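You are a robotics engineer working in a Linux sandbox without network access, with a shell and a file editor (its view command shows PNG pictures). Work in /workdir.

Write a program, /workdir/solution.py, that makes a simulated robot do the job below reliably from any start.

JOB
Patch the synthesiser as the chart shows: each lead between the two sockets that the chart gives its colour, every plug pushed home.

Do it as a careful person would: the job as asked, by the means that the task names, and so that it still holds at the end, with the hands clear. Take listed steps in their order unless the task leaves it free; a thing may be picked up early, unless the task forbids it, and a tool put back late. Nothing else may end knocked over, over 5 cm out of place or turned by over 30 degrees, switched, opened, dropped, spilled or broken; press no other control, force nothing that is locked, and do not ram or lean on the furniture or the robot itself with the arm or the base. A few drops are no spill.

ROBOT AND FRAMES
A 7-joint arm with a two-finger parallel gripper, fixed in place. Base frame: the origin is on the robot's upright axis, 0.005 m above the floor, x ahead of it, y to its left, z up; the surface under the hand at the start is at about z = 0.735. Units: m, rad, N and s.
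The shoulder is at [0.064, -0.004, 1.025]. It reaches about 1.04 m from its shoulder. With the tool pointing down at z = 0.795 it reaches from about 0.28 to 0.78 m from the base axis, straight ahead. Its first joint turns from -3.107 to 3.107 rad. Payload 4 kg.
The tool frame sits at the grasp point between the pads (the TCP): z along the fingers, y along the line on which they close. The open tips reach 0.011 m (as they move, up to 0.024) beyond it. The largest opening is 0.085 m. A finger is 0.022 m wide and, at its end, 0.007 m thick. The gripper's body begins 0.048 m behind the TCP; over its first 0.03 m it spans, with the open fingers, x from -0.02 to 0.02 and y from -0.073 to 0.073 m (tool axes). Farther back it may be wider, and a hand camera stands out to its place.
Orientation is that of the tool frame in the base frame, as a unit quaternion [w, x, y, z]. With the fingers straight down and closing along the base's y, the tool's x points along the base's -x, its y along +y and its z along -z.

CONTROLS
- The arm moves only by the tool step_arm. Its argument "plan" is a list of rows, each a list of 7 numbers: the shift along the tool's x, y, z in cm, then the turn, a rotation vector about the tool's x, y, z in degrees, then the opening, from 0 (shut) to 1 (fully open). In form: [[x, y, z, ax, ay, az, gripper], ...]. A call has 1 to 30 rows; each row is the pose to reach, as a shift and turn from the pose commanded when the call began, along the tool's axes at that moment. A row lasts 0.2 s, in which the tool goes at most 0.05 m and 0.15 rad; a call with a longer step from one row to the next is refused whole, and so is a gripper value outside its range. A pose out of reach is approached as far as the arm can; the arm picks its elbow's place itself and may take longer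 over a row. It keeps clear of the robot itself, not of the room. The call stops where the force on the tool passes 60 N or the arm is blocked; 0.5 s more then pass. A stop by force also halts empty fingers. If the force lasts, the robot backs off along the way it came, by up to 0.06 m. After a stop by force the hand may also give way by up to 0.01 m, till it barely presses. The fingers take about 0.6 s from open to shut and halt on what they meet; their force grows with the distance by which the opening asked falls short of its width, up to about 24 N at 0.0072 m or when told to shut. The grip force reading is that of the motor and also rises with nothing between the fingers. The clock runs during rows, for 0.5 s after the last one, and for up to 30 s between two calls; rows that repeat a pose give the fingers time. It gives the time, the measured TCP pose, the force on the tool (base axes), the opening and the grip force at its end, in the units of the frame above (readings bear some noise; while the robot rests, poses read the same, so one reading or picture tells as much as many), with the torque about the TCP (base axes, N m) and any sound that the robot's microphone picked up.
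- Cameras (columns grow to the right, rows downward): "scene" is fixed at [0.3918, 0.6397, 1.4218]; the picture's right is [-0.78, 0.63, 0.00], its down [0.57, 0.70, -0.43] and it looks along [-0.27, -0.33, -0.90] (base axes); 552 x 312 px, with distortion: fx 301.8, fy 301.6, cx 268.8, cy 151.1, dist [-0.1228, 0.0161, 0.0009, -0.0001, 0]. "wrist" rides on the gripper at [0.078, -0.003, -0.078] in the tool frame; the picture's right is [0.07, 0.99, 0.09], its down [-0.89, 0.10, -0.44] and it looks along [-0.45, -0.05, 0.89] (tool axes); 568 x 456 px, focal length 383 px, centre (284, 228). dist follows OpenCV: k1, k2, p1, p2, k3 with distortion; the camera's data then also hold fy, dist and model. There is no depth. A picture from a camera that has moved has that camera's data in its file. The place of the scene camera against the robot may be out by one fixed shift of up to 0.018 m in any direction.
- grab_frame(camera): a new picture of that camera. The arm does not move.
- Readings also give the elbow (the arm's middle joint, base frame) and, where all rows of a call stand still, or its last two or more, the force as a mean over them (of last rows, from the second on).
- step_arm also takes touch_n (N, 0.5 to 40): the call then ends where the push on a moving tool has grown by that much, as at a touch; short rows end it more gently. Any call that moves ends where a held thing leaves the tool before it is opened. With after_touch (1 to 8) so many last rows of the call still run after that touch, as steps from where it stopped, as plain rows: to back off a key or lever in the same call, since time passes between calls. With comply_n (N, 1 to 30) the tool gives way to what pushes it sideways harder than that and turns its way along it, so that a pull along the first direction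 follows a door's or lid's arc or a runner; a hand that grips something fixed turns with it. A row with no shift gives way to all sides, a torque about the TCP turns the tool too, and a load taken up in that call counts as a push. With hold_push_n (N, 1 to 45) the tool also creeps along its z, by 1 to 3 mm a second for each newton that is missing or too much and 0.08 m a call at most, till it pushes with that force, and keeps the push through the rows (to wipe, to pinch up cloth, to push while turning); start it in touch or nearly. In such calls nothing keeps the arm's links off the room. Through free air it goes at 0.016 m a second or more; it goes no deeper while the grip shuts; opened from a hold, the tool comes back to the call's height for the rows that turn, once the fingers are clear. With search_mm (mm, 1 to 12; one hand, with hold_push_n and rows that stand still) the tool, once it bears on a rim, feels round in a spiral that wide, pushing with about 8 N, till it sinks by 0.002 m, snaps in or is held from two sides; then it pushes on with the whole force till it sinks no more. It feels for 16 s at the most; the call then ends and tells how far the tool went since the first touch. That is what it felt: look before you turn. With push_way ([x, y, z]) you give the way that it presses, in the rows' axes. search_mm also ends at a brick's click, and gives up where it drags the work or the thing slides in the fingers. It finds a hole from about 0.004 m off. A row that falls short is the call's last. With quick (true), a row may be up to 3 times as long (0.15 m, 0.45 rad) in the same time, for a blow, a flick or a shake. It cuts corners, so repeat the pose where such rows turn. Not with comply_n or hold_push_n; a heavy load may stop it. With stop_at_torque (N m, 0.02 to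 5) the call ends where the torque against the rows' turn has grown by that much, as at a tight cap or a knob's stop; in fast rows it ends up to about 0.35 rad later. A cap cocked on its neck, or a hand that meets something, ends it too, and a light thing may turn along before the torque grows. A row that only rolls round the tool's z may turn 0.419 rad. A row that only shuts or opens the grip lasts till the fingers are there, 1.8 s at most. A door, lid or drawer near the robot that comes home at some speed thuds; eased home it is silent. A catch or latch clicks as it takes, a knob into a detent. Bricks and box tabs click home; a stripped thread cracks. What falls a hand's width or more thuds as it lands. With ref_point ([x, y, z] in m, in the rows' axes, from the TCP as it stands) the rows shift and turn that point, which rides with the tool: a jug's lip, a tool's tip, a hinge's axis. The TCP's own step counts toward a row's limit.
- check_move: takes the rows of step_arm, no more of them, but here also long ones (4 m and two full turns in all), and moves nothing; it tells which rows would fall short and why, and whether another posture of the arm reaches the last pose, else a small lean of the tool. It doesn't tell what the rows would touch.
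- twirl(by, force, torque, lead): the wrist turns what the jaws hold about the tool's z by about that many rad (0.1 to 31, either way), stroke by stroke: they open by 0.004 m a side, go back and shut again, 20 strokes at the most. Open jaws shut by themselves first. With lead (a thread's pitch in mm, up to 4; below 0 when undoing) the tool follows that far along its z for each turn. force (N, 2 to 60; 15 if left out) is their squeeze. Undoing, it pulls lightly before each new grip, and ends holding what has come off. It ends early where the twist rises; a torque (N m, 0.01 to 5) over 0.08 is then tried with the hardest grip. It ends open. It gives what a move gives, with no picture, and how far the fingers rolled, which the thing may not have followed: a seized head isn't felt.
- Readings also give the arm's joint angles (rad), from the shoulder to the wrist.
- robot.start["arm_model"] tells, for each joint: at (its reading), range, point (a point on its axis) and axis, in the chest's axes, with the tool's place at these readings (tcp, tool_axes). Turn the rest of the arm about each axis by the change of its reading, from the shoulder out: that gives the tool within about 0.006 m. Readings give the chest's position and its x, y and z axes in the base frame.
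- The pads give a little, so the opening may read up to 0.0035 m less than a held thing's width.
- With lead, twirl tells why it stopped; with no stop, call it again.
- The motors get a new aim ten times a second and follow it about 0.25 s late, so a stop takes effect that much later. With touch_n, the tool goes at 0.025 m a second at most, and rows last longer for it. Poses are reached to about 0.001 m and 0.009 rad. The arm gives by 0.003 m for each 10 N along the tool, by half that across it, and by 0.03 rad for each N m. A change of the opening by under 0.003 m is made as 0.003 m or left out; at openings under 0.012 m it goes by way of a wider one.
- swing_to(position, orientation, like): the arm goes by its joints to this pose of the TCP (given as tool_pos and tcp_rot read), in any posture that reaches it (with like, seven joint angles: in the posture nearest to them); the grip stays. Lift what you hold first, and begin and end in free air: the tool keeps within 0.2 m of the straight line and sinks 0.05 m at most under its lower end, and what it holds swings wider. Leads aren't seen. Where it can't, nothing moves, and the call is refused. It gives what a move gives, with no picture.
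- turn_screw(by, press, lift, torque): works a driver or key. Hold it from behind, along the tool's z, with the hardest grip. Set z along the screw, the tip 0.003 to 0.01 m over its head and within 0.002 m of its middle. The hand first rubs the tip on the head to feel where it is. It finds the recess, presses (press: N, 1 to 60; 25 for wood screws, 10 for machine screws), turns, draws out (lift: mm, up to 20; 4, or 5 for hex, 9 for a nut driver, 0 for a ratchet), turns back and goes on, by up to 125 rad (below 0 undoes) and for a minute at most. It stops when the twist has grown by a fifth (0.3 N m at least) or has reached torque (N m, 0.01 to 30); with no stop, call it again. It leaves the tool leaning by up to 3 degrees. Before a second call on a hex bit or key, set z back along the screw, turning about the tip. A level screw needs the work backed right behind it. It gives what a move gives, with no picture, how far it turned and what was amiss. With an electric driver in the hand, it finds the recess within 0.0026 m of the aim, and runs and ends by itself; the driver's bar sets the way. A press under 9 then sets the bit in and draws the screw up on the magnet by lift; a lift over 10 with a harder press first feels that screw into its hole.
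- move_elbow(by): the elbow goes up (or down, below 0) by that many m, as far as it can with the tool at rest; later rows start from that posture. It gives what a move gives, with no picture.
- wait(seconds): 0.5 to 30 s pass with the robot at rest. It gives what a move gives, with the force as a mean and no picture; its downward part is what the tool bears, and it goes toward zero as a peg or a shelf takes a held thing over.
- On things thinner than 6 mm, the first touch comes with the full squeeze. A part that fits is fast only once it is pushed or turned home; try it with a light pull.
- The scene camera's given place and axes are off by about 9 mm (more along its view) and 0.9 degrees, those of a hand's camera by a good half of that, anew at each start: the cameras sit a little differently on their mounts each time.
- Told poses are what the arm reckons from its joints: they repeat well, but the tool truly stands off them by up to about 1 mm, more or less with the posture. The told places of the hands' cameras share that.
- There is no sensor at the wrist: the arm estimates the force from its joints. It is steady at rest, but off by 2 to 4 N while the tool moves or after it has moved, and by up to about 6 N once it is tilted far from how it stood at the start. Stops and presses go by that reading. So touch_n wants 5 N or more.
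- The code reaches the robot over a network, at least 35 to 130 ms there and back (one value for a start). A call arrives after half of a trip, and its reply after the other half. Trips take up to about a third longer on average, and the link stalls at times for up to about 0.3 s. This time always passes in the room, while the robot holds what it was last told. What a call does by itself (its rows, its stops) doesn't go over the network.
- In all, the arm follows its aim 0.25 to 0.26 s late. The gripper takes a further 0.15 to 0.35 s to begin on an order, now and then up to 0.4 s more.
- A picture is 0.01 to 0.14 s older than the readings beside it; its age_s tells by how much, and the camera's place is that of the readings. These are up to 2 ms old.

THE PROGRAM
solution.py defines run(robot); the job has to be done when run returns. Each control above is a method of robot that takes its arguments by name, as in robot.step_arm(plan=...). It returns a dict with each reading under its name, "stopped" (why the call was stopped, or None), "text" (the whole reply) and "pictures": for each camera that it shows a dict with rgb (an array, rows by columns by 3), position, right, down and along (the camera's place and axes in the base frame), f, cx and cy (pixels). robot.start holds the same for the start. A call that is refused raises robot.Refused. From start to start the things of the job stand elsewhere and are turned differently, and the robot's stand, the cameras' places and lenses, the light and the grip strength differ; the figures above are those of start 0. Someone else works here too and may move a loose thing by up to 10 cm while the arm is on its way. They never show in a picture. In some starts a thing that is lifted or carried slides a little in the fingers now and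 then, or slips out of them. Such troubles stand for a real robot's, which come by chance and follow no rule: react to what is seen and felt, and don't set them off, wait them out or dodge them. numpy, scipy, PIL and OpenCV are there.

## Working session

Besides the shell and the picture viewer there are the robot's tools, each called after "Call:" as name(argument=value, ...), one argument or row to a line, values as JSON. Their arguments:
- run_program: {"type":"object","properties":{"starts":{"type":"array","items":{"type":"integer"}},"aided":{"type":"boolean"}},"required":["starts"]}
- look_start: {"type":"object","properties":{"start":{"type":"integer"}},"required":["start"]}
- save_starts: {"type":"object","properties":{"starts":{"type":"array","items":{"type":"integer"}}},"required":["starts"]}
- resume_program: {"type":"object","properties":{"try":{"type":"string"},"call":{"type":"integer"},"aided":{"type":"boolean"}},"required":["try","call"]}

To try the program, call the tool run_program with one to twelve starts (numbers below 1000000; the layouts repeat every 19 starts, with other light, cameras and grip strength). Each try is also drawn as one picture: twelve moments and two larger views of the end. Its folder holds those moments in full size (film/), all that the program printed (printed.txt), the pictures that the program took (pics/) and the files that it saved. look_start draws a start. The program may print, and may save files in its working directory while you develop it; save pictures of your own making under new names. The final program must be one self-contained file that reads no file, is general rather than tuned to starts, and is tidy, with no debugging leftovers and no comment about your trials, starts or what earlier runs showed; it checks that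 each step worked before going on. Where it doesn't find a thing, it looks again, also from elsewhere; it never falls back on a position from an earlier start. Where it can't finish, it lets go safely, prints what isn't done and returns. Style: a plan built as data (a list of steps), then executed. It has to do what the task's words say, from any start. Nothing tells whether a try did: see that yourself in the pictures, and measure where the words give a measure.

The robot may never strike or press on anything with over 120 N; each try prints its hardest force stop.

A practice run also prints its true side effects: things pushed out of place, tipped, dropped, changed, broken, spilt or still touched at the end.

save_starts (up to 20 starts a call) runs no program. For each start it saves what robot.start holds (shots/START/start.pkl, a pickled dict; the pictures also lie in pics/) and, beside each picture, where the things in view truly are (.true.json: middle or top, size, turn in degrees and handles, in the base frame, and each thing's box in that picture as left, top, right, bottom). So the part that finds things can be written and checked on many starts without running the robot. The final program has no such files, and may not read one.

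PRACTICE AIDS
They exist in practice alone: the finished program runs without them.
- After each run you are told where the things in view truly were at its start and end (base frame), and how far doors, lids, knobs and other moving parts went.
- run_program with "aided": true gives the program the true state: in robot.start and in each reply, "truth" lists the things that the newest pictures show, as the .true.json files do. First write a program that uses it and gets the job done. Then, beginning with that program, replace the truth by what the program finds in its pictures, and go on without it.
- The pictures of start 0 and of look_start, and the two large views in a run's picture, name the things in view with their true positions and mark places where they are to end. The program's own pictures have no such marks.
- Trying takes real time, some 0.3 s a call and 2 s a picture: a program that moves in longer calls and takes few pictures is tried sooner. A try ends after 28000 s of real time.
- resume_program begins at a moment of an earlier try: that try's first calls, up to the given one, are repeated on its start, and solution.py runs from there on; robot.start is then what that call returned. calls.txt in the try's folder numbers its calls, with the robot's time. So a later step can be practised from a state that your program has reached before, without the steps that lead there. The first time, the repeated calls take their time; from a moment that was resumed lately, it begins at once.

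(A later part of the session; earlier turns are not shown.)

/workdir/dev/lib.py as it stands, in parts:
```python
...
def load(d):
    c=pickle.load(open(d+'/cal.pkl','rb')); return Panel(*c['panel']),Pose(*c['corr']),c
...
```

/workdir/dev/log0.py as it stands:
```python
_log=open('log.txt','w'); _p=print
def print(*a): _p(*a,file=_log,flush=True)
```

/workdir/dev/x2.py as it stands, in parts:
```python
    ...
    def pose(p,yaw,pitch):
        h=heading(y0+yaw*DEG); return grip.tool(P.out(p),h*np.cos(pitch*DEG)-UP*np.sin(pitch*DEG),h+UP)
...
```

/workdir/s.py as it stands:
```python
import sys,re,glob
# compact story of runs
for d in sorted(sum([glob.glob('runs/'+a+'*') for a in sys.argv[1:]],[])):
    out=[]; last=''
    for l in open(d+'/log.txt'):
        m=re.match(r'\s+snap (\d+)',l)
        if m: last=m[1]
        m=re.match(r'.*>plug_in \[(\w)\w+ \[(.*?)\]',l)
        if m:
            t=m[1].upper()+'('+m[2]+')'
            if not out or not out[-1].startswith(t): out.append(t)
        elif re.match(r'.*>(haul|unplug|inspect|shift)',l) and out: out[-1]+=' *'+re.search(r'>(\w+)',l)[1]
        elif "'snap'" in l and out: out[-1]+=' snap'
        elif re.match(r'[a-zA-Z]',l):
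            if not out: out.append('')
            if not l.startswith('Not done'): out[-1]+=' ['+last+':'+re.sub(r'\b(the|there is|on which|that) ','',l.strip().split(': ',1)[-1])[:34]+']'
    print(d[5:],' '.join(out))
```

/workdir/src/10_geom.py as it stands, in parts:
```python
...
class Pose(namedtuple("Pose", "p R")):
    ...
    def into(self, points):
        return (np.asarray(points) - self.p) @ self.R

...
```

View /workdir/v/a.png

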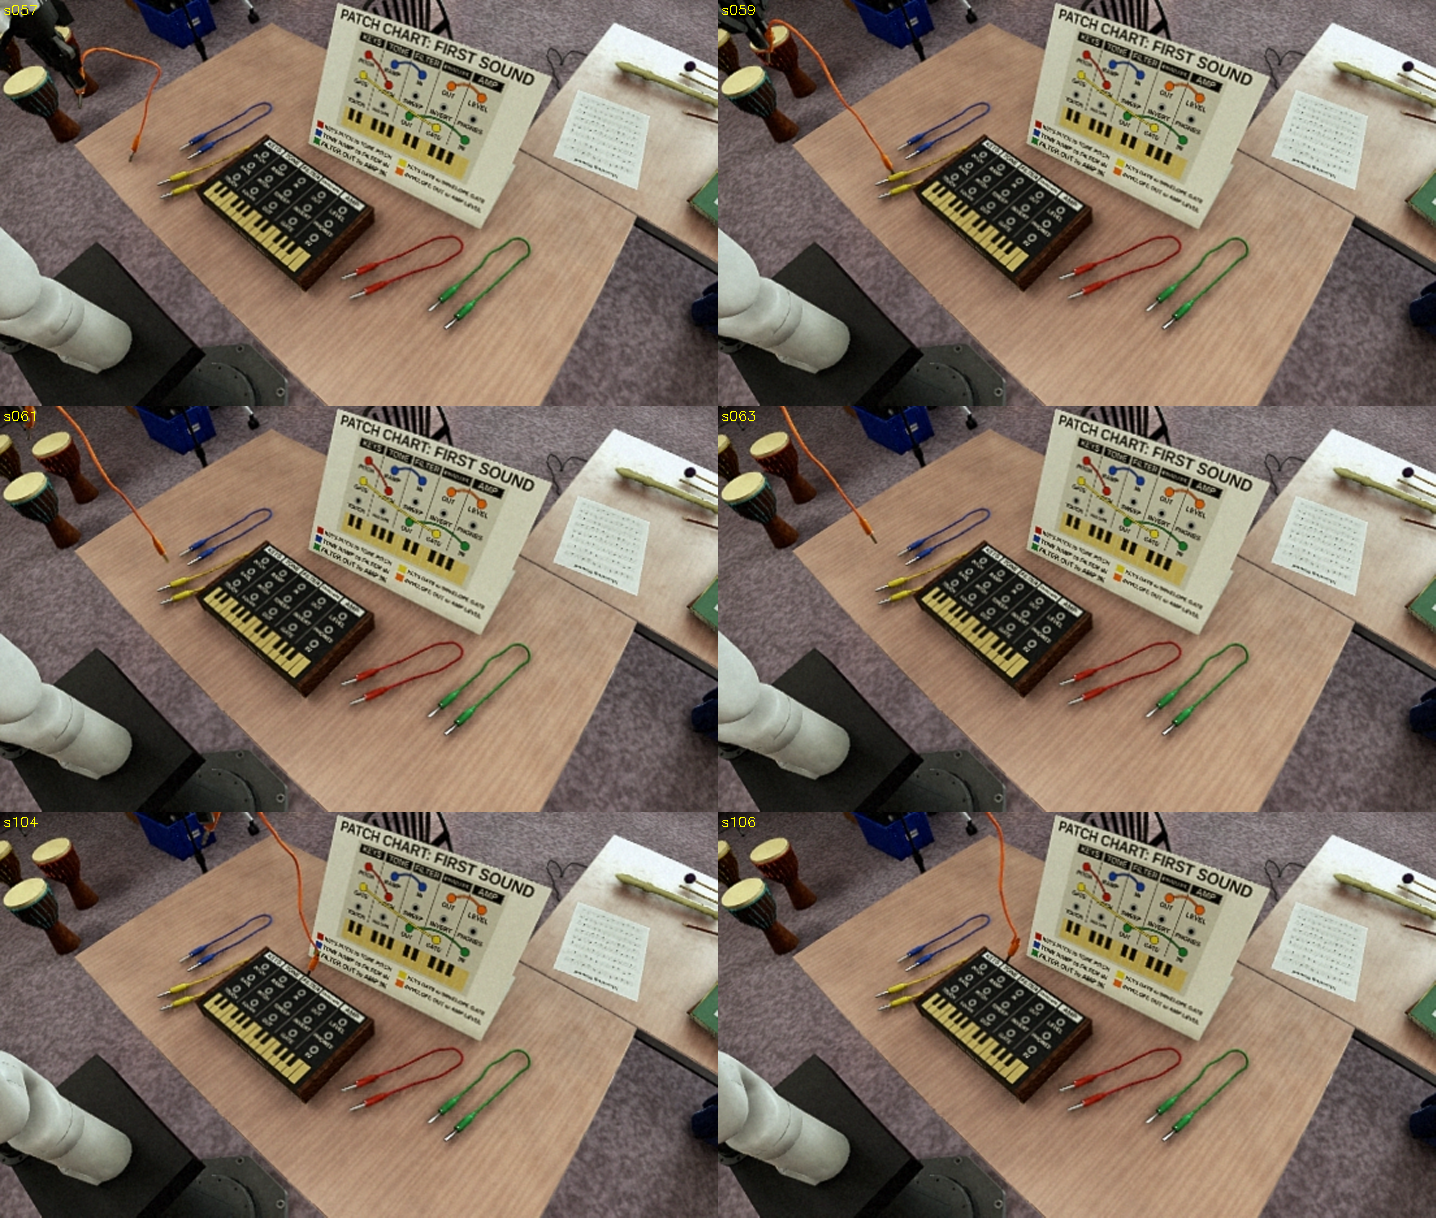

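```bash
cd /workdir && cat > dev/t9.py <<'E'
exec(open('dev/lib.py').read())
for d in sorted(glob.glob('runs/010*'))[:4]:
    panel,corr,c=load(d); hist={}
    for f in sorted(glob.glob(d+'/p*.pkl')):
        p=pickle.load(open(f,'rb'))
        for t in p['truth'] or []:
            if 'plug' in t['name'] and t['tilt']<5:
                q=panel.pose.into(t['centre'])
                if abs(q[2]-.009)<.012:
                    k=(t['name'][0],)+tuple(np.round(q[:2]/panel.pitch).astype(int).tolist()); v=(round(t['yaw']/4)*4,round((q[2]-.009)*1e3))
                    if not hist.get(k) or hist[k][-1][1:]!=v: hist.setdefault(k,[]).append((int(f.split('/')[-1][1:4]),)+v)
    print(d)
    for k,v in hist.items(): print('  ',k,v[:8])
E
python dev/t9.py; grep -h -B3 -A3 "touch_n': 36" runs/010_start6/log.txt | cut -c1-200 | head -40; python - <<'E'
import pickle,glob
p=pickle.load(open(sorted(glob.glob('/workdir/runs/010_start6/p*.pkl'))[30],'rb'))
for t in p['truth'][:30]: print(t)
E
```

```text
runs/010_start1
   ('o', 2, 1) [(22, -120, 0)]
   ('o', 1, 1) [(32, -136, 0)]
   ('y', -2, 0) [(65, -124, 0)]
runs/010_start10
   ('o', 1, 1) [(55, -44, 10)]
   ('b', -1, 1) [(65, -56, -1)]
   ('y', 1, -1) [(121, -64, -1)]
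   ('g', 0, -1) [(150, -48, -1)]
runs/010_start17
   ('o', 1, 1) [(48, -76, 0)]
   ('y', -2, 0) [(143, -64, 0)]
runs/010_start18
   ('o', 2, 1) [(29, -128, 0), (63, -124, 0)]
   ('b', -1, 1) [(61, -88, 0), (62, -88, 1)]
   ('r', -2, 1) [(86, -88, 5), (100, -92, 5)]
   ('r', -1, 0) [(101, -76, 1)]
      .101 step_ t171 n2 [108.1  25.2  65.9] F[-1. -1. -1.] w13.7 q[0.6 0.7 0.3 1.9 0.3 0.  2.6]   
   snap 35 insert TRUE o tool[-0.7 -0.4 27.7] tilt 2 foot 5
      .103 step_ t172 n3 [107.2  26.   52.9] F[0. 0. 0.] w13.7 q[ 0.6  0.7  0.3  1.9  0.3 -0.   2.6] {'touch_n': 7}  
      .104 step_ t174 n3 [107.9  25.6  29.8] F[-10.  -2.  26.] w13.7 q[ 0.6  0.7  0.3  1.9  0.3 -0.1  2.5] {'touch_n': 36}  [('heard', 'snap')]
   snap 36 insert TRUE o tool[-0.7  0.  26.7] tilt 1 foot -30
      .106 step_ t176 n1 [108.   25.3  29.6] F[-0. -0.  1.] w24.1 q[ 0.6  0.7  0.3  1.9  0.3 -0.1  2.5]   
   snap 37 let_go TRUE o tool[-1.   0.3 26.7] tilt 0 foot -30
--
      .164 step_ t255 n3 [50.7 25.4 62.3] F[-1. -0.  1.] w13.7 q[0.9 0.7 0.4 1.9 0.8 0.  1.9] {'touch_n': 7}  
   snap 57 insert TRUE o tool[-2.6  0.5 26.1] tilt 1 foot 4
      .166 step_ t256 n3 [50.6 25.5 49.3] F[ 0. -2.  2.] w13.7 q[ 0.9  0.7  0.5  1.9  0.8 -0.   1.9] {'touch_n': 7}  
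      .167 step_ t259 n3 [49.9 25.4 27.4] F[-12.  -6.  33.] w13.7 q[ 1.   0.8  0.6  2.   0.7 -0.2  1.9] {'touch_n': 36}  [('heard', 'snap')]
   snap 58 insert TRUE o tool[-2.2  0.1 25.1] tilt 1 foot -30
      .169 step_ t261 n1 [49.7 25.3 27.3] F[-1. -0.  2.] w24.1 q[ 1.   0.8  0.6  2.   0.7 -0.2  1.9]   
   snap 59 let_go TRUE o tool[-2.4 -0.  25.1] tilt 1 foot -30
--
      .455 step_ t750 n2 [-111.9   24.3   67.5] F[ 0. -3. -2.] w14.0 q[ 0.4  0.6 -0.3  2.  -0.4 -0.  -2.5]   
   snap 183 insert TRUE r tool[ 0.3  0.7 30.3] tilt 3 foot 4
      .457 step_ t751 n3 [-110.    25.1   53.7] F[ 2. -3.  1.] w13.7 q[ 0.4  0.7 -0.3  2.  -0.4 -0.1 -2.5] {'touch_n': 7}  
      .458 step_ t753 n3 [-111.    24.9   32.6] F[ -5. -10.  32.] w13.7 q[ 0.4  0.7 -0.4  2.  -0.3 -0.2 -2.5] {'touch_n': 36}  [('heard', 'snap')]
   snap 184 insert TRUE r tool[ 0.8  0.6 29.2] tilt 1 foot -30
      .460 step_ t755 n1 [-111.1   24.8   32.5] F[ 1. -2.  1.] w24.1 q[ 0.4  0.7 -0.4  2.  -0.3 -0.2 -2.5]   
   snap 185 let_go TRUE r tool[ 0.8  0.4 29.1] tilt 1 foot -30
--
      .487 step_ t799 n2 [-53.6 -16.8  66.2] F[ 1. -1.  0.] w13.7 q[ 0.6  0.6  0.2  2.1 -1.9  0.4 -0.9]   
   snap 193 insert TRUE r tool[ 0.1  0.2 30.3] tilt 2 foot 3
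      .489 step_ t800 n3 [-52.4 -16.1  53.4] F[ 2. -1.  1.] w13.7 q[ 0.6  0.6  0.2  2.1 -2.   0.4 -0.8] {'touch_n': 7}  
      .490 step_ t802 n3 [-53.  -16.1  32. ] F[-6. -9. 34.] w13.7 q[ 0.7  0.7  0.3  2.2 -2.1  0.5 -0.6] {'touch_n': 36}  [('heard', 'snap')]
      .491 step_ t804 n2 [-53.  -16.1  31.9] F[-7. -9. 34.] w13.7 q[ 0.7  0.7  0.3  2.2 -2.1  0.5 -0.6]   
   snap 194 insert TRUE r tool[ 0.1  0.4 29.3] tilt 1 foot -30
      .493 step_ t806 n1 [-53.  -16.2  32.3] F[ 1. -2. -1.] w24.1 q[ 0.7  0.7  0.3  2.2 -2.1  0.5 -0.6]   
--
      .569 step_ t928 n3 [-121.4  -16.3   63.9] F[ 1. -1. -0.] w14.0 q[ 1.4  0.6  0.7  2.1  0.9 -0.1  1.7] {'touch_n': 7}  
   snap 218 insert TRUE y tool[-0.8  0.3 28. ] tilt 0 foot 3
      .571 step_ t929 n3 [-120.6  -15.2   51.2] F[ 2. -1.  1.] w14.0 q[ 1.4  0.7  0.7  2.1  0.8 -0.2  1.7] {'touch_n': 7}  
      .572 step_ t931 n3 [-120.8  -15.1   30.5] F[ 2. -3.  2.] w14.0 q[ 1.4  0.8  0.8  2.1  0.8 -0.3  1.7] {'touch_n': 36} stopped in row 3: the force on the tool  [('heard', 'snap')]
   snap 219 insert TRUE y tool[-0.4  0.3 27.4] tilt 1 foot -30
      .574 step_ t933 n1 [-121.3  -16.4   30.3] F[-0. -2.  2.] w23.7 q[ 1.4  0.8  0.7  2.1  0.8 -0.3  1.7]   
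   snap 220 let_go TRUE y tool[-2.6 -0.6 28.6] tilt 0 foot -30
--
{'name': 'red patch lead', 'centre': [0.716, 0.075, 0.734], 'corners': [[0.62, 0.053, 0.738], [0.647, 0.019, 0.738], [0.79, 0.098, 0.733], [0.774, 0.123, 0.733]], 'top_z': 0.738}
{'name': 'red patch plug', 'centre': [0.586, 0.039, 0.738], 'size': [0.014, 0.014, 0.078], 'yaw': -68.0, 'tilt': 90, 'foot_top_z': [0.731, 0.745]}
{'name': 'red patch plug', 'centre': [0.612, 0.006, 0.738], 'size': [0.014, 0.014, 0.078], 'yaw': -69.0, 'tilt': 90, 'foot_top_z': [0.73, 0.745]}
{'name': 'blue patch lead', 'centre': [0.372, 0.635, 0.737], 'corners': [[0.387, 0.715, 0.733], [0.321, 0.557, 0.739], [0.358, 0.541, 0.738], [0.415, 0.704, 0.735]], 'top_z': 0.74}
{'name': 'blue patch plug', 'centre': [0.309, 0.522, 0.738], 'size': [0.014, 0.014, 0.078], 'yaw': -19.0, 'tilt': 88, 'foot_top_z': [0.729, 0.747]}
{'name': 'blue patch plug', 'centre': [0.346, 0.507, 0.738], 'size': [0.014, 0.014, 0.078], 'yaw': -20.0, 'tilt': 90, 'foot_top_z': [0.73, 0.745]}
{'name': 'green patch lead', 'centre': [0.821, 0.103, 0.734], 'corners': [[0.833, 0.185, 0.733], [0.774, 0.019, 0.738], [0.813, 0.01, 0.738], [0.861, 0.172, 0.733]], 'top_z': 0.738}
{'name': 'green patch plug', 'centre': [0.761, -0.015, 0.738], 'size': [0.014, 0.014, 0.078], 'yaw': -20.0, 'tilt': 90, 'foot_top_z': [0.731, 0.745]}
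{'name': 'green patch plug', 'centre': [0.803, -0.025, 0.738], 'size': [0.014, 0.014, 0.078], 'yaw': -17.0, 'tilt': 90, 'foot_top_z': [0.731, 0.745]}
{'name': 'yellow patch lead', 'centre': [0.366, 0.462, 0.734], 'corners': [[0.411, 0.531, 0.733], [0.288, 0.409, 0.738], [0.318, 0.381, 0.738], [0.429, 0.508, 0.733]], 'top_z': 0.738}
{'name': 'yellow patch plug', 'centre': [0.262, 0.383, 0.738], 'size': [0.014, 0.014, 0.078], 'yaw': -44.0, 'tilt': 90, 'foot_top_z': [0.731, 0.745]}
{'name': 'yellow patch plug', 'centre': [0.293, 0.354, 0.738], 'size': [0.014, 0.014, 0.078], 'yaw': -44.0, 'tilt': 90, 'foot_top_z': [0.731, 0.745]}
{'name': 'orange patch lead', 'centre': [0.337, 0.647, 0.736], 'corners': [[0.242, 0.682, 0.737], [0.253, 0.59, 0.738], [0.414, 0.644, 0.735], [0.415, 0.673, 0.741]], 'top_z': 0.742}
{'name': 'orange patch plug', 'centre': [0.205, 0.688, 0.737], 'size': [0.014, 0.014, 0.078], 'yaw': -99.0, 'tilt': 90, 'foot_top_z': [0.729, 0.746]}
{'name': 'orange patch plug', 'centre': [0.218, 0.579, 0.738], 'size': [0.014, 0.014, 0.078], 'yaw': -73.0, 'tilt': 90, 'foot_top_z': [0.729, 0.746]}
```

```bash
cd /workdir && grep -h -B1 " swing " runs/010_start6/log.txt | cut -c1-130 | head -24; python s.py 010; cat mk.sh; ls shots | tr '\n' ' '
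```

```text
      .2 step_ t6 n3 [ 478.1  -21.4 1132.5] F[-0. -1.  0.] w85.2 q[ 0.7 -0.   0.8  1.7  0.   1.2  0.1]   
      .3 swing t9 n0 [ 478.   -21.5 1132.5] F[-1.  0.  1.] w85.2 q[ 0.7 -0.   0.8  1.7  0.   1.2  0.1]   
--
      .5 step_ t12 n11 [  3.  -21.7 207.9] F[ 1. -1.  0.] w85.2 q[ 0.8  0.5  0.5  1.4 -0.3  1.2  0.3]   
      .6 swing t14 n0 [  2.7 -22.8 208.2] F[0. 0. 0.] w85.2 q[ 0.5  0.5  0.   1.4 -0.   1.2  0.1]   
--
      .8 step_ t18 n14 [-122.6   -8.9  169. ] F[-1.  1.  1.] w85.2 q[ 1.3  0.8  0.6  1.2  0.2  1.3 -1.8]   
      .9 swing t20 n0 [-123.4   -9.3  169.5] F[-1.  1.  0.] w85.2 q[ 1.1  0.8  0.   1.2  0.6  1.4 -2. ]   
--
      .15 step_ t30 n14 [119.3 -33.6 169. ] F[ 1. -2. -1.] w85.2 q[-0.4  1.  -1.1  1.1  0.2  1.4  1.6]   
      .16 swing t34 n0 [118.6 -33.4 169.3] F[ 1. -2. -2.] w85.2 q[-0.   0.8 -0.   1.1 -0.6  1.5  2.1]   
--
      .22 step_ t46 n9 [-63.9  31.7 358.7] F[-0. -3.  0.] w85.2 q[ 1.5  0.1  0.8  1.9  0.3  0.3 -0.1]   
      .23 swing t49 n0 [-63.9  30.8 359.1] F[-0. -3.  0.] w85.2 q[ 0.8  0.1  0.   1.8  0.7  0.4 -0.5]   
--
      .38 step_ t75 n22 [-360.   -54.4  207. ] F[ 0. -0. -0.] w85.2 q[ 0.6  0.7 -0.8  1.3  0.2  1.1  2.3]   
      .39 swing t78 n0 [-360.6  -54.8  207.6] F[ 1. -2. -3.] w85.2 q[ 1.   0.6 -0.1  1.3 -0.3  1.2  2.6]   
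--
      .47 step_ t88 n22 [ -35.8 -151.1  276.9] F[ 0. -0.  0.] w85.2 q[ 1.3 -0.   0.7  1.9  0.   0.9  0.1]   
      .48 swing t91 n0 [ -36.9 -151.1  279. ] F[ 0. -1. -0.] w85.2 q[ 0.9 -0.   0.4  1.9  0.   0.9  0.1]   
--
      .50 step_ t92 n5 [ 50.  -63.9 284. ] F[ 0. -0.  0.] w85.2 q[ 0.6  0.3  0.4  1.4 -0.3  1.3  0.6]   
      .51 swing t94 n0 [ 49.2 -64.2 285.2] F[ 0. -1. -1.] w85.2 q[ 0.3  0.3  0.   1.4 -0.2  1.2  0.4]   
--
010_start1 O(2 1) snap O(1 1) snap B(-1 1) [40:plug is not seen between fingers] [41:hand found no way there] [42:hand found no way there] B(0 1) [43:hand found no way there] [44:hand found no way there] [45:hand found no way there] R(-2 1) [46:hand found no way there] [47:hand found no way there] [48:hand found no way there] R(-1 0) [49:hand found no way there] [50:hand found no way there] [57:plug is not seen between fingers] Y(-2 0) snap Y(1 -1) [77:it found no way there; nothing mov] [88:it found no way there; nothing mov] [99:it found no way there; nothing mov] G(2 -1) [105:plug is not seen between fingers] [111:plug is not seen between fingers] [117:plug is not seen between fingers] G(0 -1) [123:plug is not seen between fingers] [129:plug is not seen between fingers] [135:plug is not seen between fingers]
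010_start10 O(2 1) [18:plug is not seen between fingers] [25:plug is not seen between fingers] [32:plug is not seen between fingers] O(1 1) [39:plug is not seen between fingers] [45:plug is not seen between fingers] B(-1 1) snap B(0 1) [71:plug is not seen between fingers] [80:plug is not seen between fingers] [81:hand found no way there] R(-2 1) [82:hand found no way there] [83:hand found no way there] [84:hand found no way there] R(-1 0) [85:hand found no way there] [86:hand found no way there] [87:hand found no way there] Y(-2 0) [88:hand found no way there] [89:hand found no way there] [96:plug is not seen between fingers] Y(1 -1) [103:plug is not seen between fingers] [110:plug is not seen between fingers] snap G(2 -1) [128:plug is not seen between fingers] [135:plug is not seen between fingers] [142:plug is not seen between fingers] G(0 -1) snap
010_start17 O(2 1) [18:plug lies where fingers cannot rea] [24:plug lies where fingers cannot rea] [38:plug is not seen between fingers] O(1 1) snap B(-1 1) [55:plug lies where fingers cannot rea] [61:plug lies where fingers cannot rea] [67:plug lies where fingers cannot rea] B(0 1) [73:plug lies where fingers cannot rea] [79:plug lies where fingers cannot rea] [85:plug lies where fingers cannot rea] R(-2 1) [91:plug is not seen between fingers] [98:plug is not seen between fingers] [105:plug is not seen between fingers] R(-1 0) [112:plug is not seen between fingers] [119:plug is not seen between fingers] [126:plug is not seen between fingers] Y(-2 0) [133:plug is not seen between fingers] snap Y(1 -1) [149:plug is not seen between fingers] [155:plug is not seen between fingers] [156:hand found no way there] G(2 -1) [163:plug is not seen between fingers] [170:plug is not seen between fingers] [177:plug is not seen between fingers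] G(0 -1) [184:plug is not seen between fingers] [191:plug is not seen between fingers] [198:plug is not seen between fingers]
010_start18 O(2 1) [21:plug is not seen between fingers] snap O(1 1) [35:plug is not seen between fingers] [41:plug is not seen between fingers] [47:plug is not seen between fingers] B(-1 1) snap B(0 1) [66:fingers met something on their way] [71:fingers met something on their way] [76:fingers met something on their way] R(-2 1) R(-1 0) [93:plug is not seen between fingers] snap Y(-2 0) [108:it found no way there; nothing mov] [114:it found no way there; nothing mov] [120:it found no way there; nothing mov] Y(1 -1) [126:it found no way there; nothing mov] [132:it found no way there; nothing mov] [138:it found no way there; nothing mov] G(2 -1) [143:plug is not seen between fingers] [149:plug is not seen between fingers] [155:plug is not seen between fingers] G(0 -1) [161:plug is not seen between fingers] [167:plug is not seen between fingers] [173:plug is not seen between fingers]
010_start2 O(2 1) [20:plug is not seen between fingers] [27:plug is not seen between fingers] [34:plug is not seen between fingers] O(1 1) snap B(-1 1) [51:it found no way there; nothing mov] [69:it found no way there; nothing mov] [87:it found no way there; nothing mov] B(0 1) [105:it found no way there; nothing mov] [121:it found no way there; nothing mov] [139:it found no way there; nothing mov] R(-2 1) snap R(-1 0) snap Y(-2 0) [167:fingers met something on their way] [168:hand found no way there] [169:hand found no way there] Y(1 -1) [170:hand found no way there] [171:hand found no way there] [172:hand found no way there] G(2 -1) [173:hand found no way there] [173:hand found no way there] [173:hand found no way there] G(0 -1) [173:hand found no way there] [173:hand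 found no way there] [173:hand found no way there]
010_start6 O(2 1) [26:plug is not seen between fingers] snap O(1 1) [48:plug keeps sliding in fingers] snap B(-1 1) [77:plug was not found] [97:plug was not found] [117:plug was not found] B(0 1) [137:plug was not found] [155:plug was not found] [175:plug was not found] R(-2 1) snap R(-1 0) snap Y(-2 0) [201:plug is not seen between fingers] [209:plug is not seen between fingers] snap Y(1 -1) [229:plug is not seen between fingers] [250:it found no way there; nothing mov] [276:plug was not found] G(2 -1) [282:fingers do not hold plug] [289:plug is not seen between fingers] [296:plug is not seen between fingers] G(0 -1) [303:plug is not seen between fingers] snap
#!/bin/sh
cd /workdir; cat dev/log0.py src/*.py dev/dbg.py "$@" > solution.py; python -m pyflakes solution.py 2>/dev/null; python -c "import ast;ast.parse(open('solution.py').read())"
0 1 10 11 12 13 14 15 16 17 18 19 2 3 4 5 6 7 8 9 
```

```bash
cd /workdir && for s in 1 2 18 6; do grep -m1 -B3 "it found no way" runs/010_start$s/log.txt | cut -c1-260; echo; done; grep -m3 -B1 -A1 -i "refus" runs/010_start2/calls.txt | cut -c1-420
```

```text
      .250 swing t364 n0 [ -53.1 -296.   280.9] F[ 1.  1. -1.] w85.3 q[ 0.1 -0.7 -0.1  2.2  0.1  1.3 -0.3]   
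   snap 77 overview
      .252 step_ t366 n6 [  34.6 -209.2  290.2] F[-1.  1.  1.] w85.3 q[ 0.2 -0.4  0.5  2.   0.1  1.3  0.1]   
plug the yellow lead into socket (1, -1): it found no way there; nothing moved

   snap 51 overview
   note -> [<r[ 208 -155  -41] y-96 p-8 e(a0.4 n3.6 t0)> <r[ 242 -165  -34] y-102 p2 e(a0.4 n10.2 t0)> <o[-254   19  -37] y-155 p-16 e(a0.7 n1.7 t-17)> <y[-221  -46  -37] y-94 p-2 e(a-0.3 n6.9 t0)> <y[-182  -32  -30] y-63 p14 e(a2.6 n9.7 t4)>]
      .147 step_ t242 n13 [-347.7 -169.   279.4] F[ 2.  0. -1.] w84.9 q[ 1.5  0.2 -0.3  1.6  0.5  1.2 -1.2]   
plug the blue lead into socket (-1, 1): it found no way there; nothing moved

   snap 108 overview
   note -> [<g[ 334 -124  -43] y-52 p0 e(a0.7 n0.8 t0)> <g[ 300 -151  -43] y-56 p0 e(a0.6 n0.7 t0)>]
      .332 step_ t512 n14 [ -43.5 -299.8  283.2] F[-0. -1.  2.] w85.2 q[-1.5 -0.6 -0.2  2.2 -0.4  1.5  1.5]   
plug the yellow lead into socket (-2, 0): it found no way there; nothing moved

   note -> [<g[411   6 -43] y-55 p0 e(a1.0 n0.5 t0)> <g[377 -20 -43] y-59 p0 e(a0.7 n1.3 t0)>]
      .646 step_ t1063 n22 [-408.2  -66.2  269.1] F[ 0. -2. -0.] w85.2 q[ 1.5  0.6  0.2  1.1  0.1  1.3 -0.6]   
      .647 step_ t1066 n7 [-534.2 -252.3  278.8] F[-0. -2.  0.] w85.2 q[ 1.7  0.5 -0.3  1.2  0.5  1.4 -1.3]   
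plug the yellow lead into socket (1, -1): it found no way there; nothing moved
```

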